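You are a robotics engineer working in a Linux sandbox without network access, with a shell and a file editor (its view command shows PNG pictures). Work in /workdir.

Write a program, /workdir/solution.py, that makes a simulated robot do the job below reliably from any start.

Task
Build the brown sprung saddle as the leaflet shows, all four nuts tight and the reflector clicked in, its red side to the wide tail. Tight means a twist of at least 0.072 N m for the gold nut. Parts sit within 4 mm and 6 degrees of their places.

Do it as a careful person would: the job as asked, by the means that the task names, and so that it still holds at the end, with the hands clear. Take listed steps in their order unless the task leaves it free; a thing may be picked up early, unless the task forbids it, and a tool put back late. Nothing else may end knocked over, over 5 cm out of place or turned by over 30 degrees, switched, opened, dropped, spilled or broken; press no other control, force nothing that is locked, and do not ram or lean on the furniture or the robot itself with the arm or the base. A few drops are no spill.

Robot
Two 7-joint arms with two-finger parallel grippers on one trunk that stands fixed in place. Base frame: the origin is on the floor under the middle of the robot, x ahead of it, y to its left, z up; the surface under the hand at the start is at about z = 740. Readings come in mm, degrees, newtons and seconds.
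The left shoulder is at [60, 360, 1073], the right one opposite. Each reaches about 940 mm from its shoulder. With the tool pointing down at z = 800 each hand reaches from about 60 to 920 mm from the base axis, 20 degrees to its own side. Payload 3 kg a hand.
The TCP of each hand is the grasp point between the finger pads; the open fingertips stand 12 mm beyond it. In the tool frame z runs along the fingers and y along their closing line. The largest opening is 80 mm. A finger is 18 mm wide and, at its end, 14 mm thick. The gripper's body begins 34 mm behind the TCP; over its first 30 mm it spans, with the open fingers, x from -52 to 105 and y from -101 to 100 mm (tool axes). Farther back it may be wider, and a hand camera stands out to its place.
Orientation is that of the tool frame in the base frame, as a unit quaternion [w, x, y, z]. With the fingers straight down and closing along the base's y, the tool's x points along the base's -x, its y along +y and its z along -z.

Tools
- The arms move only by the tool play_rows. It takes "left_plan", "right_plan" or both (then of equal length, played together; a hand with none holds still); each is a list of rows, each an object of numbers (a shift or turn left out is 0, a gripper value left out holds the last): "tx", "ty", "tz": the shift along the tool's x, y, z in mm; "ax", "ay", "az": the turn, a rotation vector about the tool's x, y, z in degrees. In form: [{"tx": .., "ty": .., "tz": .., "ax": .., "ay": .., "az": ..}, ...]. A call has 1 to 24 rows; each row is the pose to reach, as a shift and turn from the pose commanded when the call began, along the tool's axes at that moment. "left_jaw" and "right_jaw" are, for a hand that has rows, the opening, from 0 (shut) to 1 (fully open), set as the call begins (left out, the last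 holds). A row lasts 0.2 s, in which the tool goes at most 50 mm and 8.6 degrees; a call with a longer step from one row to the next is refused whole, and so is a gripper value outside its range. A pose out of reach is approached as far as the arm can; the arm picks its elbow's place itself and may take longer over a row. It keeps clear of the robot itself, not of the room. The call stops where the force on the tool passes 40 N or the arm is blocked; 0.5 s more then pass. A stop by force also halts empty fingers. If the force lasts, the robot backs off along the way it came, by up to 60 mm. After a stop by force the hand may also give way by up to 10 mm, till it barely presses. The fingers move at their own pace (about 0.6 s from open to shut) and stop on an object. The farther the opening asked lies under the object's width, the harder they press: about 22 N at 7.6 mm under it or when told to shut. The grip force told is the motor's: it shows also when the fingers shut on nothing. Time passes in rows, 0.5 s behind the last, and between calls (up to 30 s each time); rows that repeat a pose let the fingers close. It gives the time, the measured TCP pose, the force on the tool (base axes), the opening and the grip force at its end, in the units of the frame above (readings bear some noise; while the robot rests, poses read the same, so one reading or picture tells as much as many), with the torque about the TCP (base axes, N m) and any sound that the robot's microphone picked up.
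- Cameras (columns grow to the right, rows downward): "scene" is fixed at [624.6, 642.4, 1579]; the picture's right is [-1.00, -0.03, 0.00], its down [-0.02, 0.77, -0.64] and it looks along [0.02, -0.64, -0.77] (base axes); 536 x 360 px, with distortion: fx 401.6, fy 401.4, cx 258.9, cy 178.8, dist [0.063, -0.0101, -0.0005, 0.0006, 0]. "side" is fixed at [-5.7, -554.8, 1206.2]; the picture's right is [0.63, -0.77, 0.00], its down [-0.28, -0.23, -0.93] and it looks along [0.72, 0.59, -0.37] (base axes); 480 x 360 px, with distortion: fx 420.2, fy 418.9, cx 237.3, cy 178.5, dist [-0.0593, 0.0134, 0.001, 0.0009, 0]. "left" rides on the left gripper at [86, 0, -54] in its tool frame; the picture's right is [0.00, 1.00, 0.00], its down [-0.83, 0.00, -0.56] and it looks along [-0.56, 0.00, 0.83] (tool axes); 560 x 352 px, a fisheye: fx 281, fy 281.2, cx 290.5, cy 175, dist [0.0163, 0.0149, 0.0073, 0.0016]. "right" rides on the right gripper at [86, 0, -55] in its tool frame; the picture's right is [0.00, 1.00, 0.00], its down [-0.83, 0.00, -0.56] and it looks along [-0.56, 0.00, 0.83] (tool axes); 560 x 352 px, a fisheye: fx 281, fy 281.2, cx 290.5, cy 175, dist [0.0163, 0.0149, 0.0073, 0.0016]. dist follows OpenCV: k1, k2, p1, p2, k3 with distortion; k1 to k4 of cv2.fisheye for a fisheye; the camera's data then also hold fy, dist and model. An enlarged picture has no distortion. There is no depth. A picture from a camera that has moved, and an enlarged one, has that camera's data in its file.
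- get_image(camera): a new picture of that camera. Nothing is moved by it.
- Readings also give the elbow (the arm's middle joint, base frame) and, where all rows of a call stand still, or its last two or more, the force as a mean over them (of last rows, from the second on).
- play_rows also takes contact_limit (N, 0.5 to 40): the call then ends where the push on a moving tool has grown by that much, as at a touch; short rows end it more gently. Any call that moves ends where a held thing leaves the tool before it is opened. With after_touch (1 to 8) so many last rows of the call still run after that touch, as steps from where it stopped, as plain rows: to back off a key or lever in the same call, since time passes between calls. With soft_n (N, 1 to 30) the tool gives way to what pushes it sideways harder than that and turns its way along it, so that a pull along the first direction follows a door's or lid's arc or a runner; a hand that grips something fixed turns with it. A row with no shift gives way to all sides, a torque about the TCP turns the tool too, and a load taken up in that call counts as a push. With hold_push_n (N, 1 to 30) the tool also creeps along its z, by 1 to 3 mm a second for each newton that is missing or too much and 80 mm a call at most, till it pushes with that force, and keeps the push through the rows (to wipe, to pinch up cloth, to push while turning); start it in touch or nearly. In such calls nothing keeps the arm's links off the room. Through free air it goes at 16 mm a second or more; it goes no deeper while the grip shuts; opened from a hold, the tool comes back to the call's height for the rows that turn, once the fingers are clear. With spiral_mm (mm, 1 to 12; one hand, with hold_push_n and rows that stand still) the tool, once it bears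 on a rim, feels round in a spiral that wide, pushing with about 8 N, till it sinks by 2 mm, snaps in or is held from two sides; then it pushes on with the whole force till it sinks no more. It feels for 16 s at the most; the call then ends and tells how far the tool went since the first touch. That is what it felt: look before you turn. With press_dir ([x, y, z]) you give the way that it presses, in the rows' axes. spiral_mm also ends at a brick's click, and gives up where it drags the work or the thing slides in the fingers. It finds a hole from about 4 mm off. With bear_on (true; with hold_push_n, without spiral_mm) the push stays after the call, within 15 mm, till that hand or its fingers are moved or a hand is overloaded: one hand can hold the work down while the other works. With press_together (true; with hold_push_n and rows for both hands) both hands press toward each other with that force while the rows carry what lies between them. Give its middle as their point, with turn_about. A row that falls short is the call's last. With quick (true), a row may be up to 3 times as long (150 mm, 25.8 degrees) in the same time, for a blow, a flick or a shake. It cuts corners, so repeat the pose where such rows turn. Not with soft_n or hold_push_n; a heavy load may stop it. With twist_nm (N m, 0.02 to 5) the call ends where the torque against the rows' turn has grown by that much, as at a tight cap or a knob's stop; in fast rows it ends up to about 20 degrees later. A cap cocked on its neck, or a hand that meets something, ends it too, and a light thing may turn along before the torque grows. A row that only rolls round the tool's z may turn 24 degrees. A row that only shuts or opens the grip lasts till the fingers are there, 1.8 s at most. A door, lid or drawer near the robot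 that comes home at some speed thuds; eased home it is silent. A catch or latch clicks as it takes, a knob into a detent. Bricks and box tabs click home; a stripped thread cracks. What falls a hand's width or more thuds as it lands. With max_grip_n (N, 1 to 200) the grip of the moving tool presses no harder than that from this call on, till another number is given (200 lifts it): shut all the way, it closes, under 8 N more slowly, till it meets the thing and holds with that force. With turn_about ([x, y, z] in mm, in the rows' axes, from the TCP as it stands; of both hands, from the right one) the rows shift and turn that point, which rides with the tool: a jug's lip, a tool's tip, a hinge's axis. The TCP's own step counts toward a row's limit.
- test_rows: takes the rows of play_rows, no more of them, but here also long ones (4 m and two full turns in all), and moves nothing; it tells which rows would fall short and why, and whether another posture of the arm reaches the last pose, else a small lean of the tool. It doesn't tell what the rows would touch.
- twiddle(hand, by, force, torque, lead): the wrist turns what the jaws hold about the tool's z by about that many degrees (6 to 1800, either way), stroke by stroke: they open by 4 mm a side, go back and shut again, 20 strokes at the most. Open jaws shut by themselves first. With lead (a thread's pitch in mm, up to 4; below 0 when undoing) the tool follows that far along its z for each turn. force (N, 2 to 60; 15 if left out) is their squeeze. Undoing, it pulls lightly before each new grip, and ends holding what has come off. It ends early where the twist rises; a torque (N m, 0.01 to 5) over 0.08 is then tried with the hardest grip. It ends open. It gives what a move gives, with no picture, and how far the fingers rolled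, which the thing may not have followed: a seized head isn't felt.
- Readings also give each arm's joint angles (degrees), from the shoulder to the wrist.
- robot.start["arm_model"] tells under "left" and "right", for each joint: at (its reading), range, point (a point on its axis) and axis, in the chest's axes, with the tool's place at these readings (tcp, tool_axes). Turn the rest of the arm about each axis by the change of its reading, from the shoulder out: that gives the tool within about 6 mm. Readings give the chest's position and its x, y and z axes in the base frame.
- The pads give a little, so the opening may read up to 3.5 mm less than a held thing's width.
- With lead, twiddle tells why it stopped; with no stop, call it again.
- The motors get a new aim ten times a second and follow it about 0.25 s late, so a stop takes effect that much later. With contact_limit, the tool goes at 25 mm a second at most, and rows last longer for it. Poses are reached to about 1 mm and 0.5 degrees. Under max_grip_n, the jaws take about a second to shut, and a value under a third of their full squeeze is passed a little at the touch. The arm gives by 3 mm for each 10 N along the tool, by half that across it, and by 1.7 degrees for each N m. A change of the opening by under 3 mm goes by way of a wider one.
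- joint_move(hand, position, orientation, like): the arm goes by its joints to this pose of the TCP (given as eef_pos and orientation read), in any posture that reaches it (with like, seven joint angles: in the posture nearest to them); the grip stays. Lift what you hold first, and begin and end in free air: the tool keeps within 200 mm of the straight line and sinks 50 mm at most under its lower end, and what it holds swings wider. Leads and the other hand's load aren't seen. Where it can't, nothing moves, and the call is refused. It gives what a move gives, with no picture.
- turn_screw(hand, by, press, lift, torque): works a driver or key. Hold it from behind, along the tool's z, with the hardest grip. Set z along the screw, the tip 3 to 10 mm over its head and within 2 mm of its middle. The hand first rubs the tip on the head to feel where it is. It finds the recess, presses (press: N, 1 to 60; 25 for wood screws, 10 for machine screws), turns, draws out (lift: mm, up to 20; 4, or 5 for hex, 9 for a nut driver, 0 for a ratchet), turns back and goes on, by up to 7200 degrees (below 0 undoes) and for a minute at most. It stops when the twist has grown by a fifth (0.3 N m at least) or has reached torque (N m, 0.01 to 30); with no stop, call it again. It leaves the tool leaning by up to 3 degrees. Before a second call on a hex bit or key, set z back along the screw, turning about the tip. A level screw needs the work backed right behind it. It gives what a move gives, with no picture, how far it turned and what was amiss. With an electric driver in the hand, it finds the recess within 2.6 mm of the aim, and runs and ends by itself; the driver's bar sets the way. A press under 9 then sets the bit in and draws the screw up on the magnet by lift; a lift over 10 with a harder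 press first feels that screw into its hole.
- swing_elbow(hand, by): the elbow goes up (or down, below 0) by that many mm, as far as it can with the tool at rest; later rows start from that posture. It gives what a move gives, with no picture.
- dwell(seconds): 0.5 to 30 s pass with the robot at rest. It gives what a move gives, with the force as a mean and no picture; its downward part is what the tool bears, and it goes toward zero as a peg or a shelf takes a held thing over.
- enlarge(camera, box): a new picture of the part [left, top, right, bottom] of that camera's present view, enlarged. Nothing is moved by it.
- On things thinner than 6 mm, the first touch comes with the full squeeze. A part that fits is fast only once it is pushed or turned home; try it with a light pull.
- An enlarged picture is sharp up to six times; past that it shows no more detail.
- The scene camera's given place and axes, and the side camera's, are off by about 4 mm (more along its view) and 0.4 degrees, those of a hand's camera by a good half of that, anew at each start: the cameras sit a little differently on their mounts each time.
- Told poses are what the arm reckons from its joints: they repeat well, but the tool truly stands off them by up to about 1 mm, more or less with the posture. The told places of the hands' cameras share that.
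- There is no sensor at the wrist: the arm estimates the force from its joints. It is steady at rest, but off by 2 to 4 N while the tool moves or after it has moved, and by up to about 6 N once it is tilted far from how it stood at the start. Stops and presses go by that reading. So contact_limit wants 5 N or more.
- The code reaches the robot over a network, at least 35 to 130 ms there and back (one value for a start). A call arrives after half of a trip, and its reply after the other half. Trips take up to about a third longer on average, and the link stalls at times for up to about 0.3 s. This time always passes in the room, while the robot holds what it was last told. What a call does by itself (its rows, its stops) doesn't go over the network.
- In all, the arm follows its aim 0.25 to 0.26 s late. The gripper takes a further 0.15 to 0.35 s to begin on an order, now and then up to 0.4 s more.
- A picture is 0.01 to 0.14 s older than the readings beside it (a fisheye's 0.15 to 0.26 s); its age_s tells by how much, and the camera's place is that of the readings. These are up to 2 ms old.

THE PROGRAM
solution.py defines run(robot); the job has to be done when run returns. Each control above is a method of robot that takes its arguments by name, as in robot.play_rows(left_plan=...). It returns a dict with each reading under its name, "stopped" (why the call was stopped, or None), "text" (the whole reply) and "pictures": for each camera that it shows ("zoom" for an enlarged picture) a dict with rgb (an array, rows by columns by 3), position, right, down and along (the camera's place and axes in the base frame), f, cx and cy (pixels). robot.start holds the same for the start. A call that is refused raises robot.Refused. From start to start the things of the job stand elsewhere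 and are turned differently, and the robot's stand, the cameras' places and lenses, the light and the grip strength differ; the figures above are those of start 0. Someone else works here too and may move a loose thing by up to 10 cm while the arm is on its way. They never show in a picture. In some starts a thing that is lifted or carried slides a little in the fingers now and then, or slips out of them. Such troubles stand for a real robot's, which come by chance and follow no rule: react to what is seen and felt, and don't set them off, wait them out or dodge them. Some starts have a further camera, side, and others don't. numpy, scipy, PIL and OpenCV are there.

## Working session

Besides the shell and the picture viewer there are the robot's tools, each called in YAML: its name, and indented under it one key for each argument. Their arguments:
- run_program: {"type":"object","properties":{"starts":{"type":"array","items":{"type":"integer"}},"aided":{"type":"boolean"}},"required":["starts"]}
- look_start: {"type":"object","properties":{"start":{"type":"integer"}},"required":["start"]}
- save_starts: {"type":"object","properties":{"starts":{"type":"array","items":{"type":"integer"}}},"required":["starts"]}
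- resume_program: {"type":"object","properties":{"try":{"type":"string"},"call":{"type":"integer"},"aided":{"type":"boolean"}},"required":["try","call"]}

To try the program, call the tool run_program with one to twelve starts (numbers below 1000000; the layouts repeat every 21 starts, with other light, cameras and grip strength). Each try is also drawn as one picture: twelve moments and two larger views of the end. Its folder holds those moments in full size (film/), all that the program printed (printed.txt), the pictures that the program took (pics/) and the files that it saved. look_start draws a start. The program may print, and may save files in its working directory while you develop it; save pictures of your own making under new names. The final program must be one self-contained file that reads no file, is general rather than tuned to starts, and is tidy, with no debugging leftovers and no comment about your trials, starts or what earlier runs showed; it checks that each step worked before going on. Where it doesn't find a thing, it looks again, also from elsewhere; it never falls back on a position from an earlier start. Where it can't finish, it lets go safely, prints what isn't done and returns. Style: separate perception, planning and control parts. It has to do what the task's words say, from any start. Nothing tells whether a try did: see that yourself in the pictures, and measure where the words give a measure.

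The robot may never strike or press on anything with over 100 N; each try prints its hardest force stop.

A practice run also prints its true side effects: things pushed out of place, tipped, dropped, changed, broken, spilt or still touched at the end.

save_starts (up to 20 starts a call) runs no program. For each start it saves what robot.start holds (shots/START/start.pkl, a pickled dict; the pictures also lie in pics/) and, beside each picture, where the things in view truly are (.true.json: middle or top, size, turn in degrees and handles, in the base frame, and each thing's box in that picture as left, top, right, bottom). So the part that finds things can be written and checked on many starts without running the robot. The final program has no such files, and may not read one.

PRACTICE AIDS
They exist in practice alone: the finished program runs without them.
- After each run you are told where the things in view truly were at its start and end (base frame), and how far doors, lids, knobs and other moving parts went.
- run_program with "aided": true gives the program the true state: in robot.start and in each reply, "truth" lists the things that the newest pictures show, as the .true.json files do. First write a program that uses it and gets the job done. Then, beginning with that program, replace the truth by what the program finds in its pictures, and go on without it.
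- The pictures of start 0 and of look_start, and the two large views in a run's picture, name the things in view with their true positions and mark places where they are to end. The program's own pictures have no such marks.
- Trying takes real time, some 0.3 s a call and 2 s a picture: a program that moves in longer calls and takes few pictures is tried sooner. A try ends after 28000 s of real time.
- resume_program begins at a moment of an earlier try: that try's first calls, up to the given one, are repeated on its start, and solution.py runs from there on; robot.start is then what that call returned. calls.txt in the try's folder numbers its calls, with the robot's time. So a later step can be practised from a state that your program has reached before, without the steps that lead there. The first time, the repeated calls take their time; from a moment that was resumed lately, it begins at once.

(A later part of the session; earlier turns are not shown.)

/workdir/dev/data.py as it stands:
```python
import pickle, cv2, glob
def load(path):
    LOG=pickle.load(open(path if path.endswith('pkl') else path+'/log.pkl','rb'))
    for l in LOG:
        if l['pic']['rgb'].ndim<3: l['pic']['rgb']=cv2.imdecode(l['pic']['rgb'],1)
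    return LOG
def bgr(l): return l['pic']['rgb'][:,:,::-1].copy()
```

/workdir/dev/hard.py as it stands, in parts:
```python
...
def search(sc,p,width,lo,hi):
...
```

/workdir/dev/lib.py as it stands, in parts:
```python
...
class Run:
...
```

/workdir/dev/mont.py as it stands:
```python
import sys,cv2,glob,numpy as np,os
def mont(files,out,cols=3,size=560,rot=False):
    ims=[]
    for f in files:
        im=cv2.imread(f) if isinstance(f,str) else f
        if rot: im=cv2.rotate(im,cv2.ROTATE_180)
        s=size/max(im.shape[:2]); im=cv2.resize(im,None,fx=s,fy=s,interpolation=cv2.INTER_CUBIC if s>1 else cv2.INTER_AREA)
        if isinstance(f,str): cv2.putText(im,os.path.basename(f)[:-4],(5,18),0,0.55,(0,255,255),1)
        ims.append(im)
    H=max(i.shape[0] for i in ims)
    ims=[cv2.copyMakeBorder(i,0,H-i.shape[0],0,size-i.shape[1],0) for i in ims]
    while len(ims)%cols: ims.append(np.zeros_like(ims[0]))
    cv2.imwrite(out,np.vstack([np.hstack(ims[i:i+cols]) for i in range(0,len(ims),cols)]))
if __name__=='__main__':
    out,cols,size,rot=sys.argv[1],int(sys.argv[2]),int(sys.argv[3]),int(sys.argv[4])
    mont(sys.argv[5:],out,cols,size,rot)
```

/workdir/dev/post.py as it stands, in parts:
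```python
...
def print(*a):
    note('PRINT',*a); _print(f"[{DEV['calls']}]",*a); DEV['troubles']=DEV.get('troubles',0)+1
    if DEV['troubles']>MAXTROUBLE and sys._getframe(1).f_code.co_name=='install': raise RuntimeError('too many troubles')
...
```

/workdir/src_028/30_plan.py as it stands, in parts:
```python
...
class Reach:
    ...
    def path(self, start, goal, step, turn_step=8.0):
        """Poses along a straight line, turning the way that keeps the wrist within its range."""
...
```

View /workdir/runs/029_start63/film.png

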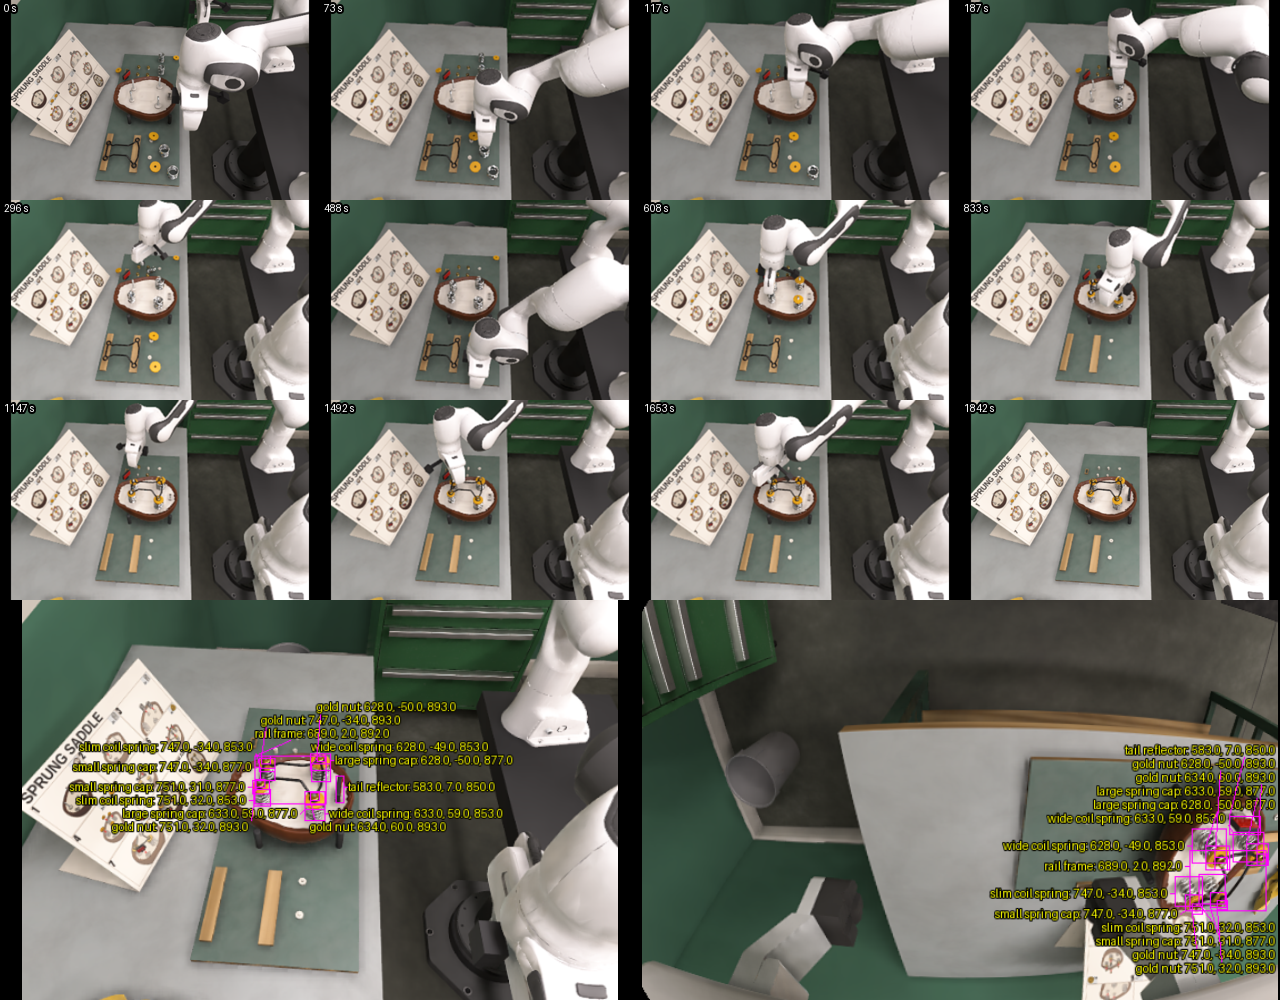

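```bash
cd /workdir; cat dev/span.sh; dev/span.sh 029_start63 66 135 | cut -c1-250
```

```text
#!/bin/bash
# span.sh RUN from to
awk -v a=$2 -v b=$3 '/^\[/{split($0,x,/[][ ]/); n=x[2]} n>=a && n<=b' runs/$1/dev.txt | grep -v "plan_pick/likeliest" | cut -c1-${W:-200}
[69 197s] #38 fit_part/refit 0s slim spring [ 633.7 -316.1  772.9] tilt 1 sup 0.66 moved [-0.3 -0.1 -1. ]
[69 197s] #39 spot_parts/inspect 7s 
        small cap [ 710.3 -230.6  762.6] tilt 142 sup 0.29
        slim spring [ 633.9 -316.1  774.9] tilt 0 sup 0.70
[69 197s] #40 fit_part/settled 0s wide spring [ 637.6 -314.4  768.3] tilt 5 sup 0.41 moved [ 3.7  1.7 -6.6]
[69 197s] #41 fit_part/settled 0s wide spring [ 637.5 -320.6  768.4] tilt 4 sup 0.37 moved [ 3.6 -4.5 -6.5]
[69 197s] #42 fit_part/settled 0s wide spring [ 641.7 -316.7  766. ] tilt 1 sup 0.38 moved [ 7.8 -0.6 -8.8]
[69 197s] #43 fit_part/settled 0s wide spring [ 641.  -315.8  762.3] tilt 4 sup 0.39 moved [  7.1   0.3 -12.6]
[69 197s] #44 polished/<genexpr> 5s slim spring [ 633.9 -316.1  774.9] tilt 0 sup 0.70 moved [0. 0. 0.]
[69 197s] #45 polished/<genexpr> 5s wide spring [ 637.6 -314.4  768.3] tilt 5 sup 0.41 moved [0. 0. 0.]
[69 197s] #46 plan_pick/choose 1s [ 633.9 -316.1  774.9] cost 1.7 right lean 0 turn 2 str 495 griplean 0 skew 0 spare False
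[71 218s] #47 fit_part/pick_up 0s slim spring [ 633.9 -316.3  774.8] tilt 1 sup 0.73 moved [ 0.  -0.2 -0.1]
[73 221s]    ease True short [ 0.1 -0.3  0.7] F [0.7, -1.0, 0.4] w 46.0
[74 223s]    jaws 33.6 grip 35.1 F [0.3, -0.7, 0.1] off [ 0.1 -0.3  0.7]
[76 228s]     reply ['heard: thud', 'stopped in row 11 (right hand): the held thing left the tool; the commanded pose is now the measured one']  {}
[76 228s] PRINT slim spring: it has slipped out of the fingers
[80 234s] #50 fit_part/refit 0s slim spring [ 631.4 -222.6  774.1] tilt 4 sup 0.60 moved [ 1.5 -0.9 -0.3]
[80 234s] #51 spot_parts/inspect 9s 
        large cap [ 723.8 -192.7  758.7] tilt 32 sup 0.27
        slim spring [ 629.9 -222.   773.9] tilt 0 sup 0.73
        slim spring [ 681.  -223.   768.3] tilt 90 sup 0.57
        nut [ 702.3 -245.9  767.6] tilt 0 sup 0.70
[80 234s] #52 fit_part/settled 0s wide spring [ 636.9 -224.6  769. ] tilt 6 sup 0.42 moved [ 7.  -2.6 -4.9]
[80 234s] #53 fit_part/settled 0s wide spring [ 637.1 -221.9  768.3] tilt 1 sup 0.44 moved [ 7.1  0.1 -5.6]
[80 234s] #54 fit_part/settled 0s wide spring [ 635.9 -223.4  772.3] tilt 9 sup 0.45 moved [ 5.9 -1.4 -1.6]
[80 234s] #55 fit_part/settled 0s wide spring [ 633.4 -226.5  772.2] tilt 5 sup 0.42 moved [ 3.4 -4.5 -1.7]
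[80 234s] #56 polished/<genexpr> 5s slim spring [ 629.9 -222.   773.9] tilt 0 sup 0.73 moved [0. 0. 0.]
[80 234s] #57 polished/<genexpr> 5s wide spring [ 636.8 -224.1  771.4] tilt 8 sup 0.46 moved [ 0.9 -0.7 -0.8]
[80 234s] #58 plan_pick/choose 1s [ 629.9 -222.   773.9] cost 2.6 right lean 0 turn -30 str 505 griplean 0 skew 0 spare False
[82 257s] #59 fit_part/pick_up 0s slim spring [ 630.1 -222.3  774. ] tilt 0 sup 0.77 moved [ 0.2 -0.2  0.1]
[84 260s]    ease True short [-0.2 -0.6  0.4] F [0.7, 1.0, -0.3] w 45.6
[85 262s]    jaws 33.8 grip 34.9 F [0.2, 1.0, 0.2] off [-0.3 -0.7  0.4]
[90 269s] #60 fit_held/line_up 3s moved [ 0.  -0.   0.4] axis [0.1 0.3 0. ] slim spring [745.3  45.2 953.6] tilt 0 sup 0.71
[90 269s] #61 fit_saddle/line_up 3s moved [ 1.  -0.2  0.4] -0.1 sup 0.53 n 501
[92 282s]    ease True short [-0.5  0.1  1.4] F [0.2, -0.5, 2.0] w 33.8
[96 286s] #62 fit_part/confirm 0s slim spring [748.1  33.1 852.3] tilt 0 sup 0.70 moved [-0.3  0.3 -0.9]
[96 286s] ========= slim spring [ 58. -33.  23.]
[100 298s] #65 fit_part/refit 0s slim spring [ 658.6 -237.1  776.3] tilt 2 sup 0.14 moved [ 2.4 -1.9  1.4]
[100 298s] #66 spot_parts/inspect 21s 
        small cap [ 553.1 -335.2  759.6] tilt 1 sup 0.76
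        slim spring [ 685.7 -220.7  768. ] tilt 90 sup 0.60
        nut [ 753.3 -245.2  767.5] tilt 2 sup 0.70
        nut [ 753.  -190.1  768. ] tilt 1 sup 0.66
        nut [ 702.4 -246.2  767.3] tilt 1 sup 0.66
        nut [ 701.3 -188.9  767.8] tilt 2 sup 0.62
        reflector [728.7 -98.4 817.8] tilt 179 sup 0.45
        reflector [ 775.6 -181.2  779.6] tilt 98 sup 0.27
[100 298s] #67 fit_part/settled 0s wide spring [ 687.6 -221.9  763.1] tilt 88 sup 0.43 moved [ 1.8 -1.2 -4.8]
[100 298s] #68 fit_part/settled 0s wide spring [ 684.8 -222.3  763.1] tilt 90 sup 0.41 moved [-0.9 -1.6 -4.9]
[100 298s] #69 fit_part/settled 0s wide spring [ 688.6 -223.7  761.4] tilt 91 sup 0.42 moved [ 2.9 -3.1 -6.5]
[100 298s] #70 fit_part/settled 0s wide spring [ 684.1 -224.   762.7] tilt 94 sup 0.41 moved [-1.6 -3.3 -5.2]
[100 298s] #71 polished/<genexpr> 4s slim spring [ 684.7 -221.3  768. ] tilt 90 sup 0.61 moved [-1.  -0.6  0.1]
[100 298s] #72 polished/<genexpr> 6s wide spring [ 687.3 -222.5  763.8] tilt 89 sup 0.45 moved [-0.2 -0.6  0.7]
[100 298s] #73 polished/<genexpr> 1s nut [ 753.3 -245.2  767.5] tilt 2 sup 0.70 moved [0. 0. 0.]
[100 298s] #74 polished/<genexpr> 1s nut [ 702.4 -246.2  767.3] tilt 1 sup 0.67 moved [ 0.  0. -0.]
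[100 298s] #75 polished/<genexpr> 1s nut [ 701.3 -188.9  767.8] tilt 2 sup 0.62 moved [0. 0. 0.]
[100 298s] #76 plan_pick/choose 4s [ 684.7 -221.3  768. ] cost 15.2 right lean 51 turn 199 str 466 griplean 38 skew 8 spare True
[102 335s]     reply ['right hand out of reach, approached as far as the arm can: row 5 (row 5: joint 6 at its end (1 is at the shoulder); short by 4.0 mm and 8.0 degrees)'] None {'right_jaw': 1.0}
[103 336s]     reply ['right hand out of reach, approached as far as the arm can: row 1 (row 1: joint 6 at its end (1 is at the shoulder); short by 4.0 mm and 6.0 degrees)'] None {'right_jaw': 1.0}
[104 337s]     reply ['right hand out of reach, approached as far as the arm can: row 1 (row 1: joint 6 at its end (1 is at the shoulder); short by 4.0 mm and 6.0 degrees)'] None {'right_jaw': 1.0}
[104 337s] PRINT slim spring: the right arm could not get to its place
[108 347s] #78 fit_part/refit 0s slim spring [ 684.2 -221.3  768.9] tilt 90 sup 0.67 moved [-0.5  0.   0.8]
[108 347s] #79 spot_parts/inspect 13s 
        nut [ 702.  -246.   768.8] tilt 0 sup 0.69
        nut [ 701.1 -188.8  768.6] tilt 1 sup 0.68
        slim spring [ 684.2 -221.3  768.9] tilt 90 sup 0.67
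[108 347s] #80 polished/<genexpr> 1s nut [ 702.  -246.   768.8] tilt 0 sup 0.69 moved [ 0.  0. -0.]
[108 347s] #81 polished/<genexpr> 1s nut [ 701.1 -188.8  768.6] tilt 1 sup 0.68 moved [0. 0. 0.]
[108 347s] #82 fit_part/settled 0s wide spring [ 685.8 -225.9  768.7] tilt 89 sup 0.41 moved [ 1.7 -4.6 -0.2]
[108 347s] #83 fit_part/settled 0s wide spring [ 683.9 -218.9  763.5] tilt 94 sup 0.37 moved [-0.2  2.4 -5.4]
[108 347s] #84 fit_part/settled 0s wide spring [ 684.3 -220.8  761.4] tilt 91 sup 0.35 moved [ 0.1  0.5 -7.5]
[108 347s] #85 fit_part/settled 0s wide spring [ 684.5 -218.8  762.6] tilt 94 sup 0.35 moved [ 0.3  2.5 -6.3]
[108 347s] #86 polished/<genexpr> 6s slim spring [ 684.2 -221.3  768.9] tilt 90 sup 0.67 moved [-0. -0.  0.]
[108 347s] #87 polished/<genexpr> 6s wide spring [ 685.8 -225.9  768.6] tilt 89 sup 0.42 moved [-0.  0. -0.]
[108 347s] #88 plan_pick/choose 5s [ 684.2 -221.3  768.9] cost 13.7 right lean 51 turn 198 str 466 griplean 38 skew 8 spare True
[110 383s] #89 fit_part/pick_up 0s slim spring [ 684.5 -221.3  768.9] tilt 90 sup 0.66 moved [0.4 0.  0. ]
[112 387s]    ease True short [-0.1 -0.2 -0.2] F [1.6, -0.8, 0.8] w 47.9
[113 389s]    jaws 32.8 grip 35.0 F [2.0, -0.4, 1.1] off [ 0.1 -0.7  0.1]
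[116 396s]     reply ["stopped in row 4 (right hand): the force on the tool changed by as much as was asked; the commanded pose now lies on the row's line, as far along as t"]  {'contact_limit': 12}
[116 396s]    ease False short [ 0.7 -0.5  7.7] F [-0.7, 0.0, -0.3] w 32.5
[117 398s]     reply ["stopped in row 2 (right hand): the force on the tool changed by as much as was asked; the commanded pose now lies on the row's line, as far along as t"]  {'contact_limit': 12}
[117 398s]    ease False short [ 0.5 -0.3  7.6] F [-0.5, 0.5, -0.6] w 32.5
[123 406s] #91 fit_part/refit 0s slim spring [ 674.7 -302.4  775.4] tilt 1 sup 0.68 moved [ 0.3 -0.1 -3.2]
[123 406s] #92 spot_parts/inspect 7s 
        slim spring [ 674.4 -302.4  774.1] tilt 0 sup 0.70
        nut [ 702.2 -246.6  768.8] tilt 0 sup 0.69
[123 406s] #93 fit_part/settled 0s wide spring [ 669.6 -297.9  768.9] tilt 1 sup 0.40 moved [-4.7  4.5 -5.2]
[123 406s] #94 fit_part/settled 0s wide spring [ 668.1 -297.9  767.9] tilt 1 sup 0.38 moved [-6.3  4.5 -6.2]
[123 406s] #95 fit_part/settled 0s wide spring [ 669.9 -299.7  767.5] tilt 2 sup 0.42 moved [-4.5  2.7 -6.6]
[123 406s] #96 fit_part/settled 0s wide spring [ 670.2 -300.6  766.7] tilt 5 sup 0.41 moved [-4.2  1.8 -7.4]
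[123 406s] #97 polished/<genexpr> 6s slim spring [ 674.4 -302.4  772.8] tilt 0 sup 0.72 moved [ 0.  -0.  -1.3]
[123 406s] #98 polished/<genexpr> 6s wide spring [ 669.2 -297.9  763.2] tilt 1 sup 0.44 moved [-0.7  1.9 -4.3]
[123 406s] #99 plan_pick/choose 1s [ 674.4 -302.4  772.8] cost 0.1 right lean 0 turn 136 str 535 griplean 0 skew 0 spare False
[125 428s] #100 fit_part/pick_up 0s slim spring [ 674.8 -302.5  772.8] tilt 0 sup 0.75 moved [ 0.4 -0.  -0. ]
[127 432s]    ease True short [-0.  -1.1 -0.1] F [0.5, -0.6, 0.1] w 45.6
[128 434s]    jaws 33.8 grip 35.8 F [0.6, -0.5, -0.2] off [-0.1 -0.9 -0. ]
[133 440s] #101 fit_held/line_up 3s moved [-0.9 -0.2 -0.1] axis [ 0.3 -1.1  0. ] slim spring [764.5 -13.4 933.8] tilt 1 sup 0.71
[133 440s] #102 fit_saddle/line_up 4s moved [-0.2  0.1 -0.4] 0.1 sup 0.61 n 403
[135 453s]    ease True short [ 0.1 -0.2  0.7] F [1.3, 0.6, 1.7] w 33.8
```

```bash
cd /workdir; dev/span.sh 029_start78 116 140 | grep -v "settled\|wide spring" | cut -c1-210; echo; dev/span.sh 029_start61 43 58 | grep -v "settled" | cut -c1-210; echo;  dev/span.sh 029_start58 205 240 | grep -v "settled" | cut -c1-210
```

```text
[118 392s] #76 fit_part/confirm 0s slim spring [748.2 -33.5 853.1] tilt 1 sup 0.60 moved [-0.2  0.4 -1.8]
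[118 392s] ========= large cap [-60.  55.  47.]
[123 405s] #79 fit_part/refit 0s large cap [519.8 337.3 751.6] tilt 35 sup 0.73 moved [-1.  -0.4  0.7]
[123 405s] #80 spot_parts/inspect 5s 
        large cap [519.8 337.3 751.6] tilt 35 sup 0.73
[123 405s] #82 polished/<genexpr> 3s large cap [519.8 337.3 751.6] tilt 35 sup 0.73 moved [ 0.  0. -0.]
[123 405s] #83 polished/<genexpr> 2s small cap [519.2 336.9 761.7] tilt 6 sup 0.26 moved [-3.5  1.5  6.5]
[123 405s] #84 plan_pick/choose 1s [519.8 337.3 751.6] cost 1.6 left lean 28 turn -0 str 328 griplean 7 skew 0 spare False
[125 419s] #85 fit_part/pick_up 0s large cap [520.5 337.2 751.6] tilt 34 sup 0.72 moved [ 0.6 -0.1 -0. ]
[127 422s]     reply ['left hand out of reach, approached as far as the arm can: row 6 (row 6: joint 6 at its end (1 is at the shoulder); short by 3.0 mm and 0.0 degrees)'] None {'contact_limit': 12}
[127 422s]    ease True short [0.7 0.8 3.4] F [0.6, 0.1, -0.5] w 55.0
[127 422s] PRINT large cap: the fingers met something on their way down
[132 432s] #88 fit_part/refit 0s large cap [519.8 337.4 751.3] tilt 34 sup 0.73 moved [-0.   0.  -0.3]
[132 432s] #89 spot_parts/inspect 1s 
        large cap [519.8 337.4 751.3] tilt 34 sup 0.73
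[132 432s] #91 polished/<genexpr> 3s large cap [519.8 337.4 751.3] tilt 34 sup 0.73 moved [0. 0. 0.]
[132 432s] #92 polished/<genexpr> 2s small cap [519.  337.  761.4] tilt 5 sup 0.26 moved [-3.7 -1.5  6.4]
[132 432s] #93 plan_pick/choose 2s [519.8 337.4 751.3] cost 2.7 left lean 34 turn -180 str 327 griplean 0 skew 0 spare False
[135 449s] #94 fit_part/pick_up 0s large cap [518.8 337.4 751.2] tilt 34 sup 0.71 moved [-0.9  0.  -0.1]
[137 452s]    ease True short [ 0.2 -0.4  0.3] F [0.8, -0.1, 0.2] w 55.0
[138 454s]    jaws 41.5 grip 34.1 F [0.7, -0.5, 0.2] off [ 0.4 -0.3 -0. ]

[44 130s] #21 fit_part/confirm 0s wide spring [479.7 154.8 850.1] tilt 1 sup 0.64 moved [-0.8 -0.1 -2.2]
[44 130s] ========= wide spring [-60. -55.  23.]
[48 135s] #23 fit_part/refit 0s wide spring [413.3 296.9 773.1] tilt 6 sup 0.54 moved [-0.7  0.7 -2.3]
[48 135s] #24 spot_parts/inspect 5s 
        wide spring [413.3 296.9 773.1] tilt 6 sup 0.54
[48 135s] #29 polished/<genexpr> 5s wide spring [411.5 298.1 774.5] tilt 8 sup 0.55 moved [-1.9  1.3  1.5]
[48 135s] #30 polished/<genexpr> 5s slim spring [409.1 298.4 788.7] tilt 10 sup 0.51 moved [-1.   1.7 10.8]
[48 135s] #31 plan_pick/choose 1s [411.5 298.1 774.5] cost 5.1 left lean 12 turn -21 str 319 griplean 20 skew 0 spare False
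[50 154s] #32 fit_part/pick_up 0s wide spring [411.5 297.4 774.6] tilt 8 sup 0.02 moved [ 0.  -0.7  0. ]
[50 154s] PRINT wide spring: it is not to be seen where it was
[54 160s] #34 fit_part/refit 0s wide spring [412.3 297.4 774.9] tilt 8 sup 0.01 moved [ 0.8 -0.7  0.4]
[54 160s] #35 spot_parts/inspect 25s 
        large cap [499.1 285.1 763.9] tilt 2 sup 0.58
        large cap [418.6 438.6 758. ] tilt 177 sup 0.57
        wide spring [439.6 233.1 769.9] tilt 0 sup 0.54
[54 160s] #37 polished/<genexpr> 2s large cap [499.1 285.2 763.9] tilt 1 sup 0.58 moved [ 0.  0. -0.]
[54 160s] #38 polished/<genexpr> 2s small cap [497.3 281.3 768.7] tilt 29 sup 0.29 moved [-1.3  0.4  3.6]
[54 160s] #43 polished/<genexpr> 5s wide spring [439. 233. 769.] tilt 2 sup 0.56 moved [-0.7 -0.1 -1. ]
[54 160s] #44 polished/<genexpr> 5s slim spring [436.  234.6 779.8] tilt 13 sup 0.48 moved [-2.7  1.6  7.7]
[54 160s] #45 plan_pick/choose 1s [439. 233. 769.] cost 7.4 left lean 29 turn -96 str 325 griplean 30 skew 0 spare False
[56 194s] #46 fit_part/pick_up 0s wide spring [438.4 232.8 769. ] tilt 2 sup 0.49 moved [-0.5 -0.2  0. ]
[58 199s]    ease True short [ 0.2  1.  -0. ] F [-1.3, -2.2, 4.1] w 54.9

[207 558s] #113 fit_part/refit 0s rail frame [615.7 144.8 764.2] tilt 0 sup 0.67 moved [-2.3  0.8 -0.6]
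[207 558s] #114 spot_parts/inspect 5s 
        rail frame [615.7 144.8 764.2] tilt 0 sup 0.67
        reflector [746.3 101.2 771.8] tilt 5 sup 0.28
[207 558s] #115 polished/<genexpr> 0s rail frame [615.7 144.8 764.2] tilt 0 sup 0.67 moved [0. 0. 0.]
[207 558s] #116 plan_pick/choose 0s [615.7 144.8 764.2] cost 1.0 right lean 0 turn 0 str 671 griplean 0 skew 0 spare False
[209 567s] #117 fit_part/pick_up 0s rail frame [615.8 144.8 763.9] tilt 0 sup 0.58 moved [ 0.1 -0.  -0.2]
[211 571s]    ease True short [0.7 0.5 0.7] F [0.2, -1.3, 1.1] w 60.9
[212 572s]    jaws 48.1 grip 22.2 F [-0.7, -1.1, 0.6] off [ 0.5  0.  -0. ]
[214 577s]     reply ['heard: thud', 'stopped in row 8 (right hand): the held thing left the tool; the commanded pose is now the measured one']  {}
[214 577s] PRINT rail frame: it has slipped out of the fingers
[218 581s] #119 fit_part/refit 0s rail frame [616.1 145.4 763.8] tilt 0 sup 0.71 moved [0.3 0.6 9. ]
[218 581s] #120 spot_parts/inspect 20s 
        nut [698.8 356.9 738.8] tilt 174 sup 0.27
        reflector [748.  308.2 775.9] tilt 83 sup 0.26
        reflector [716.4 324.1 774.3] tilt 174 sup 0.32
        reflector [655.   93.4 771.4] tilt 4 sup 0.30
        reflector [684.8 337.9 770.7] tilt 161 sup 0.35
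        reflector [790.8 331.2 768. ] tilt 4 sup 0.40
        rail frame [616.1 145.4 763.8] tilt 0 sup 0.71
[218 581s] #121 polished/<genexpr> 1s reflector [655.   93.4 771.4] tilt 4 sup 0.30 moved [0. 0. 0.]
[218 581s] #122 polished/<genexpr> 0s rail frame [616.1 145.4 763.8] tilt 0 sup 0.71 moved [0. 0. 0.]
[218 581s] #123 plan_pick/choose 0s [616.1 145.4 763.8] cost 0.0 right lean 0 turn -0 str 670 griplean 0 skew 0 spare False
[220 606s] #124 fit_part/pick_up 0s rail frame [615.8 145.3 763.9] tilt 0 sup 0.58 moved [-0.3 -0.1  0.1]
[222 609s]    ease True short [ 0.2 -0.4 -0.8] F [-0.4, -1.0, 1.6] w 60.9
[223 611s]    jaws 48.1 grip 22.1 F [0.5, -1.1, 1.6] off [ 0.1 -0.5 -0.7]
[228 618s] #125 fit_held/line_up 3s moved [-0.1  0.  -1.2] axis [ 0.1 -0.5  0. ] rail frame [ 562.1 -125.1  912.6] tilt 1 sup 0.66
[228 618s] #126 fit_saddle/line_up 4s moved [ 0.4 -0.1 -0.2] 0.1 sup 0.78 n 325
[230 629s]    ease True short [0.3 0.8 3.1] F [-1.5, -1.9, 6.2] w 48.1
[234 633s] #127 fit_part/confirm 0s rail frame [538.3 -99.6 886.4] tilt 1 sup 0.58 moved [-0.1 -0.3  0.7]
[234 633s] ========= nut [-60.  55.  63.]
[238 642s] #135 fit_part/refit 0s nut [ 548.7 -345.   768.2] tilt 0 sup 0.63 moved [-0.3 -0.7  1.2]
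[238 642s] #136 spot_parts/inspect 2s 
        nut [ 600.6 -344.9  768.2] tilt 1 sup 0.68
        nut [ 548.7 -345.   768.2] tilt 0 sup 0.63
        nut [ 601.6 -289.2  766.6] tilt 1 sup 0.76
[238 642s] #137 polished/<genexpr> 1s nut [ 548.7 -345.   768.2] tilt 0 sup 0.63 moved [0. 0. 0.]
[238 642s] #138 plan_pick/choose 0s [ 548.7 -345.   768.2] cost 1.0 right lean 0 turn 17 str 412 griplean 0 skew 0 spare False
[240 647s] #139 fit_part/pick_up 0s nut [ 548.6 -344.9  768.3] tilt 0 sup 0.72 moved [-0.   0.1  0.1]
```

```bash
cd /workdir; cat > dev/tight.py <<'EOF'
import sys,re,glob
for f in sorted(glob.glob(f'runs/{sys.argv[1]}_*/dev.txt')):
    out=[];cur=None
    for l in open(f):
        if '=========' in l:
            if cur: out.append(cur[-2:])
            cur=[] if ' nut ' in l else None
        m=re.search(r'screw \d+ step (\S+) got (\S+) T (\S+)',l)
        if m and cur is not None: cur.append((m[2],m[3]))
    print(f.split('/')[1],out)
EOF
python3 dev/tight.py 029; grep -h "^        reflector" runs/029_*/dev.txt | awk '{s=$NF; t=$(NF-2); if(s>=0.38) print (t>150?"flip":t>60?"side":t>25?"roll":"up"), s, $0}' | sort | cut -c1-100 | awk '{c[$1]++; if($1=="flip"||$1=="side"&&$2<0.5) print}END{for(k in c)print k,c[k]}'
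```

```text
029_start46 [[('3', '0.1'), ('4', '0.12')], [('44', '0.04'), ('4', '0.04')], [('18', '0.01'), ('3', '0.07')], [('5', '0.13'), ('4', '0.15')]]
029_start47 [[('40', '-0.08'), ('3', '0.0')], [('72', '-0.03'), ('9', '0.11')], [('34', '-0.11'), ('8', '-0.02')], [('49', '0.14'), ('7', '0.2')]]
029_start48 [[('110', '0.26'), ('1', '0.03')], [('110', '0.0'), ('11', '0.3')], [('42', '-0.07'), ('3', '-0.04')], [('7', '0.04'), ('4', '0.25')]]
029_start54 [[('72', '0.15'), ('5', '-0.04')], [('132', '-0.09'), ('4', '-0.09')], [('19', '0.0'), ('2', '-0.02')], [('15', '-0.16'), ('1', '-0.08')]]
029_start55 [[('34', '-0.08'), ('2', '0.12')], [('70', '0.06'), ('3', '0.0')], [('10', '0.01'), ('4', '0.2')], [('11', '0.15'), ('2', '0.1')]]
029_start56 [[('86', '-0.01'), ('8', '0.04')], [('14', '-0.17'), ('1', '0.0')], [('35', '-0.1'), ('3', '0.07')], [('39', '-0.07'), ('2', '-0.11')]]
029_start58 [[('3', '0.1'), ('4', '0.39')], [('25', '-0.07'), ('13', '0.05')], [('3', '0.07'), ('6', '0.17')], [('25', '0.06'), ('16', '0.19')]]
029_start60 [[('112', '0.18'), ('3', '0.37')], [('65', '0.1'), ('2', '0.09')], [('30', '0.22'), ('3', '0.28')], [('48', '0.09'), ('3', '0.07')]]
029_start61 [[('24', '-0.01'), ('4', '-0.02')], [('130', '0.18'), ('1', '0.01')], [('42', '0.02'), ('10', '0.04')], [('41', '0.09'), ('15', '0.14')]]
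029_start62 [[('60', '-0.07'), ('4', '0.2')], [('77', '0.02'), ('3', '0.06')], [('20', '0.2'), ('7', '0.15')], [('13', '0.11'), ('5', '-0.01')]]
029_start63 [[('29', '0.03'), ('3', '0.02')], [('115', '0.11'), ('14', '-0.08')], [('54', '-0.14'), ('12', '0.07')], [('58', '-0.02'), ('13', '-0.06')]]
029_start78 [[('37', '-0.05'), ('1', '0.09')], [('103', '-0.07'), ('2', '-0.02')], [('49', '0.03'), ('3', '0.02')], [('59', '-0.01'), ('1', '0.09')]]
flip 0.42         reflector [683.4 340.6 769.3] tilt 169 sup 0.42
flip 0.42         reflector [834.2 442.8 772.4] tilt 174 sup 0.42
flip 0.42         reflector [871.2 334.3 779.9] tilt 162 sup 0.42
flip 0.45         reflector [728.7 -98.4 817.8] tilt 179 sup 0.45
side 0.38         reflector [ 814.4 -334.4  784.4] tilt 87 sup 0.38
side 0.39         reflector [ 379.8 -321.   761.9] tilt 97 sup 0.39
side 0.41         reflector [919.  436.1 768.1] tilt 86 sup 0.41
side 4
roll 13
flip 4
up 41
```

```bash
cd /workdir; grep -h -o "heard: [a-z, ]*" runs/02[89]_*/dev.txt | sort | uniq -c; cat > /tmp/m.py <<'EOF'
import sys; sys.path.insert(0,'dev')
from lib import *
import collections
R=Run('023_start13'); print([t for t in R.log[-1]['truth'] if 'nut' in t['name']][:1])
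n=collections.Counter()
for d in sorted(glob.glob('runs/029_*')):
    R=Run(d[5:])
    for m in R.moves:
        if m[1]=='play_rows' and 'twist_nm' in m[2]: n[(m[2]['twist_nm'],(m[3]['stopped'] or '')[-150:].split(':')[-1][:70])]+=1
for k,v in n.items(): print(v,k)
EOF
python3 /tmp/m.py; W=170 dev/span.sh 029_start54 345 372
```

```text
     22 heard: snap
      5 heard: thud
[{'name': 'gold nut', 'centre': [699.0, 83.0, 893.0], 'size': [17.0, 17.0, 8.0], 'yaw': 174.0, 'tilt': 0, 'foot_top_z': [889.0, 897.0]}]
965 (0.35, '')
120 (0.2, '')
110 (0.2, ' the torque grew by the amount asked; the commanded pose is now the me')
[345 777s]    jaws 12.0 grip 42.0 F [1.1, -0.2, 0.9] off [-0.1 -0.5  0.4]
[346 780s]    screw 180 step 18 got 180 T -0.06 F [0.3, 0.7, 1.3] w 12.0 off [-0.4 -0.4  0.4]
[348 784s]    jaws 12.0 grip 42.2 F [1.3, -0.9, -0.3] off [ 0.2 -0.3  0.4]
[349 787s]    screw 180 step 18 got 180 T -0.03 F [-0.3, -0.6, 0.1] w 12.0 off [-0.8 -0.1  0.3]
[351 791s]    jaws 12.0 grip 42.0 F [0.5, -0.3, -0.6] off [-0.3 -0.4 -0.2]
[352 793s]    screw 180 step 18 got 180 T -0.17 F [0.1, -1.5, -0.3] w 12.0 off [-0.3 -0.2 -0.2]
[354 798s]    jaws 12.0 grip 42.4 F [-0.7, -0.7, 0.3] off [-0.4 -0.1 -0.4]
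[355 801s]    screw 180 step 18 got 180 T 0.0 F [0.4, -0.9, -0.2] w 12.0 off [-0.5  0.  -0.2]
[357 805s] #157 plan_strokes/tighten 0s nut z 67.68 sweep 180 cost 1.9 right lean 0 turn 150 str 472
[362 813s] #158 fit_placed/tighten 0s nut [525.  -52.4 897.7] tilt 0 sup 0.73 moved [-0.4  0.3 -0.3]
[364 817s]    ease True short [-0.9 -0.2  0.5] F [-0.2, 0.5, 0.5] w 24.1
[365 818s]    jaws 12.0 grip 42.2 F [-1.1, -0.3, 0.8] off [-1.  -0.3  0.3]
[366 821s]    screw 180 step 18 got 180 T 0.03 F [4.7, -3.0, -0.8] w 12.0 off [ 0.6 -1.   0.3]
[368 825s]    jaws 12.0 grip 41.8 F [0.9, 0.3, -0.8] off [-0.3 -0.3 -0.3]
[369 828s]    screw 180 step 18 got 180 T -0.07 F [-0.4, -2.5, -0.3] w 12.0 off [-0.2 -0.5 -0.2]
[371 832s]    jaws 12.0 grip 42.2 F [-0.4, -3.1, -0.2] off [-0.7  0.   0. ]
[372 834s]    screw 180 step 18 got 180 T -0.13 F [2.4, -4.8, 1.2] w 12.0 off [-0.  -0.7  0.1]
```

```bash
cd /workdir; cat > dev/tight.py <<'EOF'
import sys,re,glob
for f in sorted(glob.glob(f'runs/{sys.argv[1]}_*/dev.txt')):
    out=[];cur=None
    for l in open(f):
        if '=========' in l:
            if cur: out.append(' '.join(cur))
            cur=[] if ' nut ' in l else None
        m=re.search(r'screw (\d+) step (\S+) got (\S+) T (\S+)',l)
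        if m and cur is not None and m[2] in('4','7.5'): cur.append((f'{m[3]}/{m[1]}!' if m[1]!=m[3] else m[1])+('s' if m[2]=='4' else ''))
    print(f.split('/')[1],' | '.join(out))
EOF
python3 dev/tight.py 029; python3 dev/tight.py 028
```

```text
029_start46 60 60 60 43/60! 120s 3/120!s 4/60!s | 120 44/120!s 4/180!s | 60 60 60 18/60! 3/60!s | 60 60 43/60! 39/60! 60s 5/60!s 4/60!s
029_start47 120 40/120!s 3/120!s | 72/180! 9/120!s | 60 60 60 34/60! 8/60!s | 60 60 60 49/60! 7/60!s
029_start48 110/180! 1/120!s | 110/180! 11/60!s | 60 60 60 42/60! 3/60!s | 25/60! 60 36/60! 60 60s 7/60!s 4/60!s
029_start54 72/180! 5/120!s | 132/180! 4/60!s | 60 60 60 19/60! 2/60!s | 60 60 60 60 15/60!s 1/60!s
029_start55 60 60 60 34/60! 2/180!s | 120 70/120! 3/120!s | 60 60 60 10/60! 4/60!s | 60 60 20/60! 60 11/60!s 2/60!s
029_start56 86/180! 8/60!s | 120 14/120!s 1/180!s | 60 60 60 60 60s 60s 60s 60s 60s 60s 35/60!s 3/60!s | 60 60 60s 60s 60s 60s 60s 60s 60s 60s 39/60!s 2/60!s
029_start58 180 60s 60s 3/60!s 4/60!s | 120 17/120! 25/120!s 13/120!s | 60 60 60 60 60s 60s 4/60!s 60s 3/60!s 6/60!s | 60 60 60 60 12/60!s 25/60!s 16/60!s
029_start60 112/180! 3/60!s | 71/180! 20/180!s 65/120!s 2/180!s | 60 60 27/60! 25/60! 30/60! 3/60!s | 60 60 60 60 60s 60s 60s 60s 60s 60s 48/60!s 3/60!s
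029_start61 60 60 60 24/60! 4/60!s | 130/180! 1/60!s | 60 60 42/60! 10/60! | 60 60 60 41/60! 15/60!s
029_start62 60 60 60 60 4/60!s | 77/180! 3/120!s | 60 60 60 20/60! 7/60!s | 60 60 60 13/60! 5/60!s
029_start63 39/180! 37/60! 29/120!s 3/60!s | 115/180! 14/180!s | 60 60 54/60! 12/60! | 60 60 60 58/60! 13/60!s
029_start78 120 37/120!s 1/180!s | 103/180! 2/60!s | 60 60 60 49/60! 3/60!s | 60 60 60 59/60! 1/60!s
028_start20 56/180! 3/60! | 60 60 20/60! 4/60! | 60 60 60 60 5/60!s 5/60!s
028_start42 
028_start43 120 34/120!s 1/180!s | 180 60s 17/60!s 8/60!s | 60 60 49/60! 19/60! | 60 60 60 16/60! 1/60!s
028_start44 60 44/60! 55/60! 13/180! | 114/180! 19/60!s | 60 60 60 60 3/60!s 3/60!s | 60 60 60 41/60! 14/60!s
028_start45 120 26/120!s 6/60!s | 68/180! 45/180!s 3/180!s | 60 60 53/60! 18/60! | 60 60 60 25/60! 4/60!s
028_start49 120 10/120!s 23/180!s 3/180!s | 62/180! 30/60!s 102/120!s 13/60!s | 60 60 13/60! 46/60! 28/60! 2/60!s | 60 60 60 56/60! 8/60!s
028_start50 120 30/120!s 2/180!s | 93/120! 16/180! | 60 60 60 59/60! 12/60!s | 60 60 60 30/60! 5/60!s
028_start51 96/180! 2/120!s | 120 68/120!s 3/120!s | 60 60 36/60! 7/60! | 60 60 60 20/60! 10/60!s
028_start52 83/180! 21/180!s 1/60!s | 112/180! 19/60!s | 60 60 60 28/60! 1/60!s | 60 60 60 60 9/60!s
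028_start53 88/180! 7/180!s | 120 37/120!s 7/60!s | 60 60 60 2/60! 54/60! 2/60!s | 60 60 60 60 8/60!s 1/60!s
028_start57 
028_start59 88/180! 4/180!s | 120 70/120!s 3/60!s | 32/60! 60 60 20/60! 57/60! 3/60!s | 60 60 60 60 5/60!s 3/60!s
```

```bash
cd /workdir; ls runs | head -40 | tr '\n' ' '; for f in dev/mech3.py dev/mech4.py dev/mech5.py; do echo "## $f"; cat $f | head -70 | cut -c1-220; done
```

```text
002_start0 003_start0 004_start5 005_start5 006_start5 007_start1 007_start15 007_start2 008_start5 009_start5 010_start5 011_start5 012_start5 013_start5 014_start5 015_start3 015_start5 016_start0 016_start3 016_start5 016_start7 017_start10 017_start8 018_start10 019_start10 020_start2 020_start8 021_start1 021_start10 021_start11 021_start15 021_start17 021_start19 021_start2 021_start4 021_start6 021_start7 021_start8 021_start9 022_start1 ## dev/mech3.py
def tru(robot,name,cam):
    return [t for t in robot.get_image(camera=cam)['truth'] if name in t['name']]
def studs(robot,cam):
    t=tru(robot,'brown saddle',cam)[0]; print('saddle',t['centre'],t['yaw'],t['tilt'])
    c=np.array(t['centre']); R=Rz(t['yaw']+90)
    return {k:c+R@[x,y,0] for k,(x,y) in dict(RL=(-60,55),RR=(-60,-55),NL=(58,33),NR=(58,-33),S=(-106.5,0),C=(-1,0)).items()}
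def looks(robot,A,tag,dst,z,R,rad=60):
    for k,dy in enumerate((25,-25)):
        vgo(A,Z(dst,z)+R@[0,dy,0],R); zsnap(robot,A,f'{tag}#{k}',Z(dst,905),rad)
def seat(robot,A,dst,R,ztop,zok,zlow):
    for off in ((0,0),(1.5,0),(-1.5,0),(0,1.5),(0,-1.5)):
        d=Z(dst,0)+[off[0],off[1],0]
        A.go(Z(d,ztop),R,step=15); r=A.go(Z(d,zlow),R,step=4,contact_limit=12); say(f'touch{off}',r,A.hand)
        if A.p[2]<zok: return True
        A.go(Z(A.p,ztop),R)
    return False

def run(robot):
    A=Arm(robot,'right'); h='right'
    try:
        A.go([450,-300,950],DOWN,jaw=1); vgo(A,[450,-300,950],DOWN); shot(robot,A,'fingers',[140,220,440,352])
        for src,yaw,key in (([550,-140],0,'RR'),([550,-195],17,'NR')):
            R=pose(yaw)
            pick(A,src,778,R,ztop=945,open_=.4); truth(robot,'nut',h)
            R=DOWN
            A.go([540,50,945],R); dst=studs(robot,h)[key]
            looks(robot,A,'nut',dst,940,R,35)
            A.go(Z(dst,918),R); r=A.go(Z(dst,900),R,step=3,contact_limit=8); say('touch',r,h)
            zsnap(robot,A,'on',Z(dst,900),30); print([t for t in tru(robot,'nut',h) if t['centre'][2]>800])
            for k in range(4):
                r=robot.twiddle(hand=h,by=720,lead=1.25,torque=0.1); A.sync(r); say('tw',r,h); print('yaw',Rot.from_matrix(A.R@DOWN.T).as_rotvec(degrees=True))
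                zsnap(robot,A,'tw',Z(dst,900),30); print([t for t in tru(robot,'nut',h) if t['centre'][2]>800]); studs(robot,h)
                if r['stopped']: break
            A.go(Z(A.p,945))
    finally:
        for l in LOG: l['pic']['rgb']=cv2.imencode('.png',l['pic']['rgb'])[1]
        dump()
## dev/mech4.py
def tru(robot,name,cam):
    return [t for t in robot.get_image(camera=cam)['truth'] if name in t['name']]
def studs(robot,cam):
    t=tru(robot,'brown saddle',cam)[0]; print('saddle',t['centre'],t['yaw'],t['tilt'])
    c=np.array(t['centre']); R=Rz(t['yaw']+90)
    return {k:c+R@[x,y,0] for k,(x,y) in dict(RL=(-60,55),RR=(-60,-55),NL=(58,33),NR=(58,-33),S=(-106.5,0),C=(-1,0)).items()}
def looks(robot,A,tag,dst,z,R,rad=60):
    for k,dy in enumerate((25,-25)):
        vgo(A,Z(dst,z)+R@[0,dy,0],R); zsnap(robot,A,f'{tag}#{k}',Z(dst,905),rad)
def seat(robot,A,dst,R,ztop,zok,zlow):
    for off in ((0,0),(1.5,0),(-1.5,0),(0,1.5),(0,-1.5)):
        d=Z(dst,0)+[off[0],off[1],0]
        A.go(Z(d,ztop),R,step=15); r=A.go(Z(d,zlow),R,step=4,contact_limit=12); say(f'touch{off}',r,A.hand)
        if A.p[2]<zok: return True
        A.go(Z(A.p,ztop),R)
    return False

def run(robot):
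    A=Arm(robot,'right'); h='right'
    def nutstate():
        T=robot.get_image(camera=h)['truth']; return [(t['centre'],t['yaw']) for t in T if (('nut' in t['name'] or 'refl' in t['name']) and t['centre'][2]>800) or 'brown' in t['name']]
    def roll(deg,step=24,lead=0,pre=0,jaw=None,**kw):
        n=int(np.ceil(abs(deg)/step)); rows=[{}]*pre+[dict(az=deg*(i+1)/n,tz=lead*deg/360*(i+1)/n) for i in range(n)]
        if jaw is not None: kw['right_jaw']=jaw
        r=robot.play_rows(right_plan=rows,**kw); A.sync(r); return r
    yaw=lambda:round(Rot.from_matrix(A.R@DOWN.T).as_rotvec(degrees=True)[2],1)
    try:
        dst=A.p.copy()
        A.go(Z(dst,915)); A.go(Z(dst,915),pose(-1)); A.go(Z(dst,903.5),pose(-1),step=4); jaw(A,0)
        r=roll(-14,7); print('back',yaw(),r['right_torque'],nutstate())
        for k in range(15):
            r=roll(5,2.5); print(k,yaw(),r['right_torque'],r['right_gripper_width'],nutstate() if k%2==0 else '',[l for l in r['text'].split('\n') if 'sound' in l or 'heard' in l])
        jaw(A,.3); A.go(Z(A.p,950)); print(nutstate())
        A.go([410,-130,950],pose(104),jaw=1)
        for k,dy in enumerate((40,-40)):
            vgo(A,np.array([410,-150,900])+pose(104)@[0,dy,0],pose(104)); zsnap(robot,A,f'refl#{k}',[410,-130,772],50)
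        pick(A,[410,-130],784,pose(104),ztop=950,open_=1)
        A.go([440,50,950],DOWN); dst=studs(robot,h)['S']
        for k,dy in enumerate((30,-30)):
            vgo(A,Z(dst,915)+[0,dy,0],DOWN); shot(robot,A,f'sock#{k}',[150,40,430,320])
        A.go(Z(dst,875),DOWN); print(nutstate())
        for lim in (10,18,28):
            r=A.go(Z(A.p,845),DOWN,step=3,contact_limit=lim); say(f'press{lim}',r,h); print(nutstate())
        shot(robot,A,'pressed',[150,40,430,320])
        r=A.go(A.p+[0,0,4],DOWN,step=1,contact_limit=6); say('pull',r,h); print(nutstate())
        jaw(A,1); A.go(Z(A.p,950)); print(nutstate())
        pick(A,[602,-140],778,pose(94),ztop=945,open_=.35)
        A.go([520,20,945],pose(20)); dst=studs(robot,h)['RR']
        A.go(Z(dst,918)); r=A.go(Z(dst,900),step=3,contact_limit=8); say('touch',r,h)
        for k in range(5):
            r=roll(120,24,1.25,pre=1 if k else 0,jaw=0); t=r['time']; T=r['right_torque']; w=r['right_gripper_width']
            r=roll(-120,24,0,pre=1,jaw=.27); print('stroke',t,r['time'],T,w,r['right_gripper_width'],A.p,yaw(),nutstate())
    finally:
        for l in LOG: l['pic']['rgb']=cv2.imencode('.png',l['pic']['rgb'])[1]
        dump()
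## dev/mech5.py
def tru(robot,name,cam):
    return [t for t in robot.get_image(camera=cam)['truth'] if name in t['name']]
def studs(robot,cam):
    t=tru(robot,'brown saddle',cam)[0]; print('saddle',t['centre'],t['yaw'],t['tilt'])
    c=np.array(t['centre']); R=Rz(t['yaw']+90)
    return {k:c+R@[x,y,0] for k,(x,y) in dict(RL=(-60,55),RR=(-60,-55),NL=(58,33),NR=(58,-33),S=(-106.5,0),C=(-1,0)).items()}
def looks(robot,A,tag,dst,z,R,rad=60):
    for k,dy in enumerate((25,-25)):
        vgo(A,Z(dst,z)+R@[0,dy,0],R); zsnap(robot,A,f'{tag}#{k}',Z(dst,905),rad)
def seat(robot,A,dst,R,ztop,zok,zlow):
    for off in ((0,0),(1.5,0),(-1.5,0),(0,1.5),(0,-1.5)):
        d=Z(dst,0)+[off[0],off[1],0]
        A.go(Z(d,ztop),R,step=15); r=A.go(Z(d,zlow),R,step=4,contact_limit=12); say(f'touch{off}',r,A.hand)
        if A.p[2]<zok: return True
        A.go(Z(A.p,ztop),R)
    return False

def run(robot):
    A=Arm(robot,'right'); h='right'
    def nutstate():
        T=robot.get_image(camera=h)['truth']; return [(t['centre'],t['yaw']) for t in T if (('nut' in t['name'] or 'refl' in t['name']) and t['centre'][2]>800) or 'brown' in t['name']]
    def roll(deg,step=24,lead=0,pre=0,jaw=None,**kw):
        n=int(np.ceil(abs(deg)/step)); rows=[{}]*pre+[dict(az=deg*(i+1)/n,tz=lead*deg/360*(i+1)/n) for i in range(n)]
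        if jaw is not None: kw['right_jaw']=jaw
        r=robot.play_rows(right_plan=rows,**kw); A.sync(r); return r
    yaw=lambda:round(Rot.from_matrix(A.R@DOWN.T).as_rotvec(degrees=True)[2],1)
    try:
        def nut():
            T=robot.get_image(camera=h)['truth']; n=[t for t in T if 'nut' in t['name'] and t['centre'][2]>800][0]; return n
        def regrip():
            n=nut(); y=(n['yaw']+90+45)%60-45
            jaw(A,.27,1); A.go(Z(A.p,903.5),pose(y)); jaw(A,0,1); return n['yaw']
        heard=lambda r:[l for l in r['text'].split('\n') if 'heard' in l]
        dst=A.p.copy()
        A.go(Z(dst,915)); A.go(Z(dst,915),pose(-61)); A.go(Z(dst,903.5),pose(-61),step=4); jaw(A,0)
        roll(-60,12); jaw(A,.27,1); roll(60,12); jaw(A,0,1); roll(-60,12)
        for tw in (.03,.05,.08,.05,.08,.08,.1,.1,.12,.14,.16,.2,.25,.3,.4,.5,.7):
            y0=regrip(); t0=yaw(); T0=A.last['right_torque'][2]
            r=roll(60,5,twist_nm=tw); print(tw,'nut',y0,'tool',t0,'->',yaw(),'Tz',T0,r['right_torque'][2],'w',r['right_gripper_width'],(r['stopped'] or '')[:60],nutstate(),heard(r))
    finally:
        for l in LOG: l['pic']['rgb']=cv2.imencode('.png',l['pic']['rgb'])[1]
        dump()
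```

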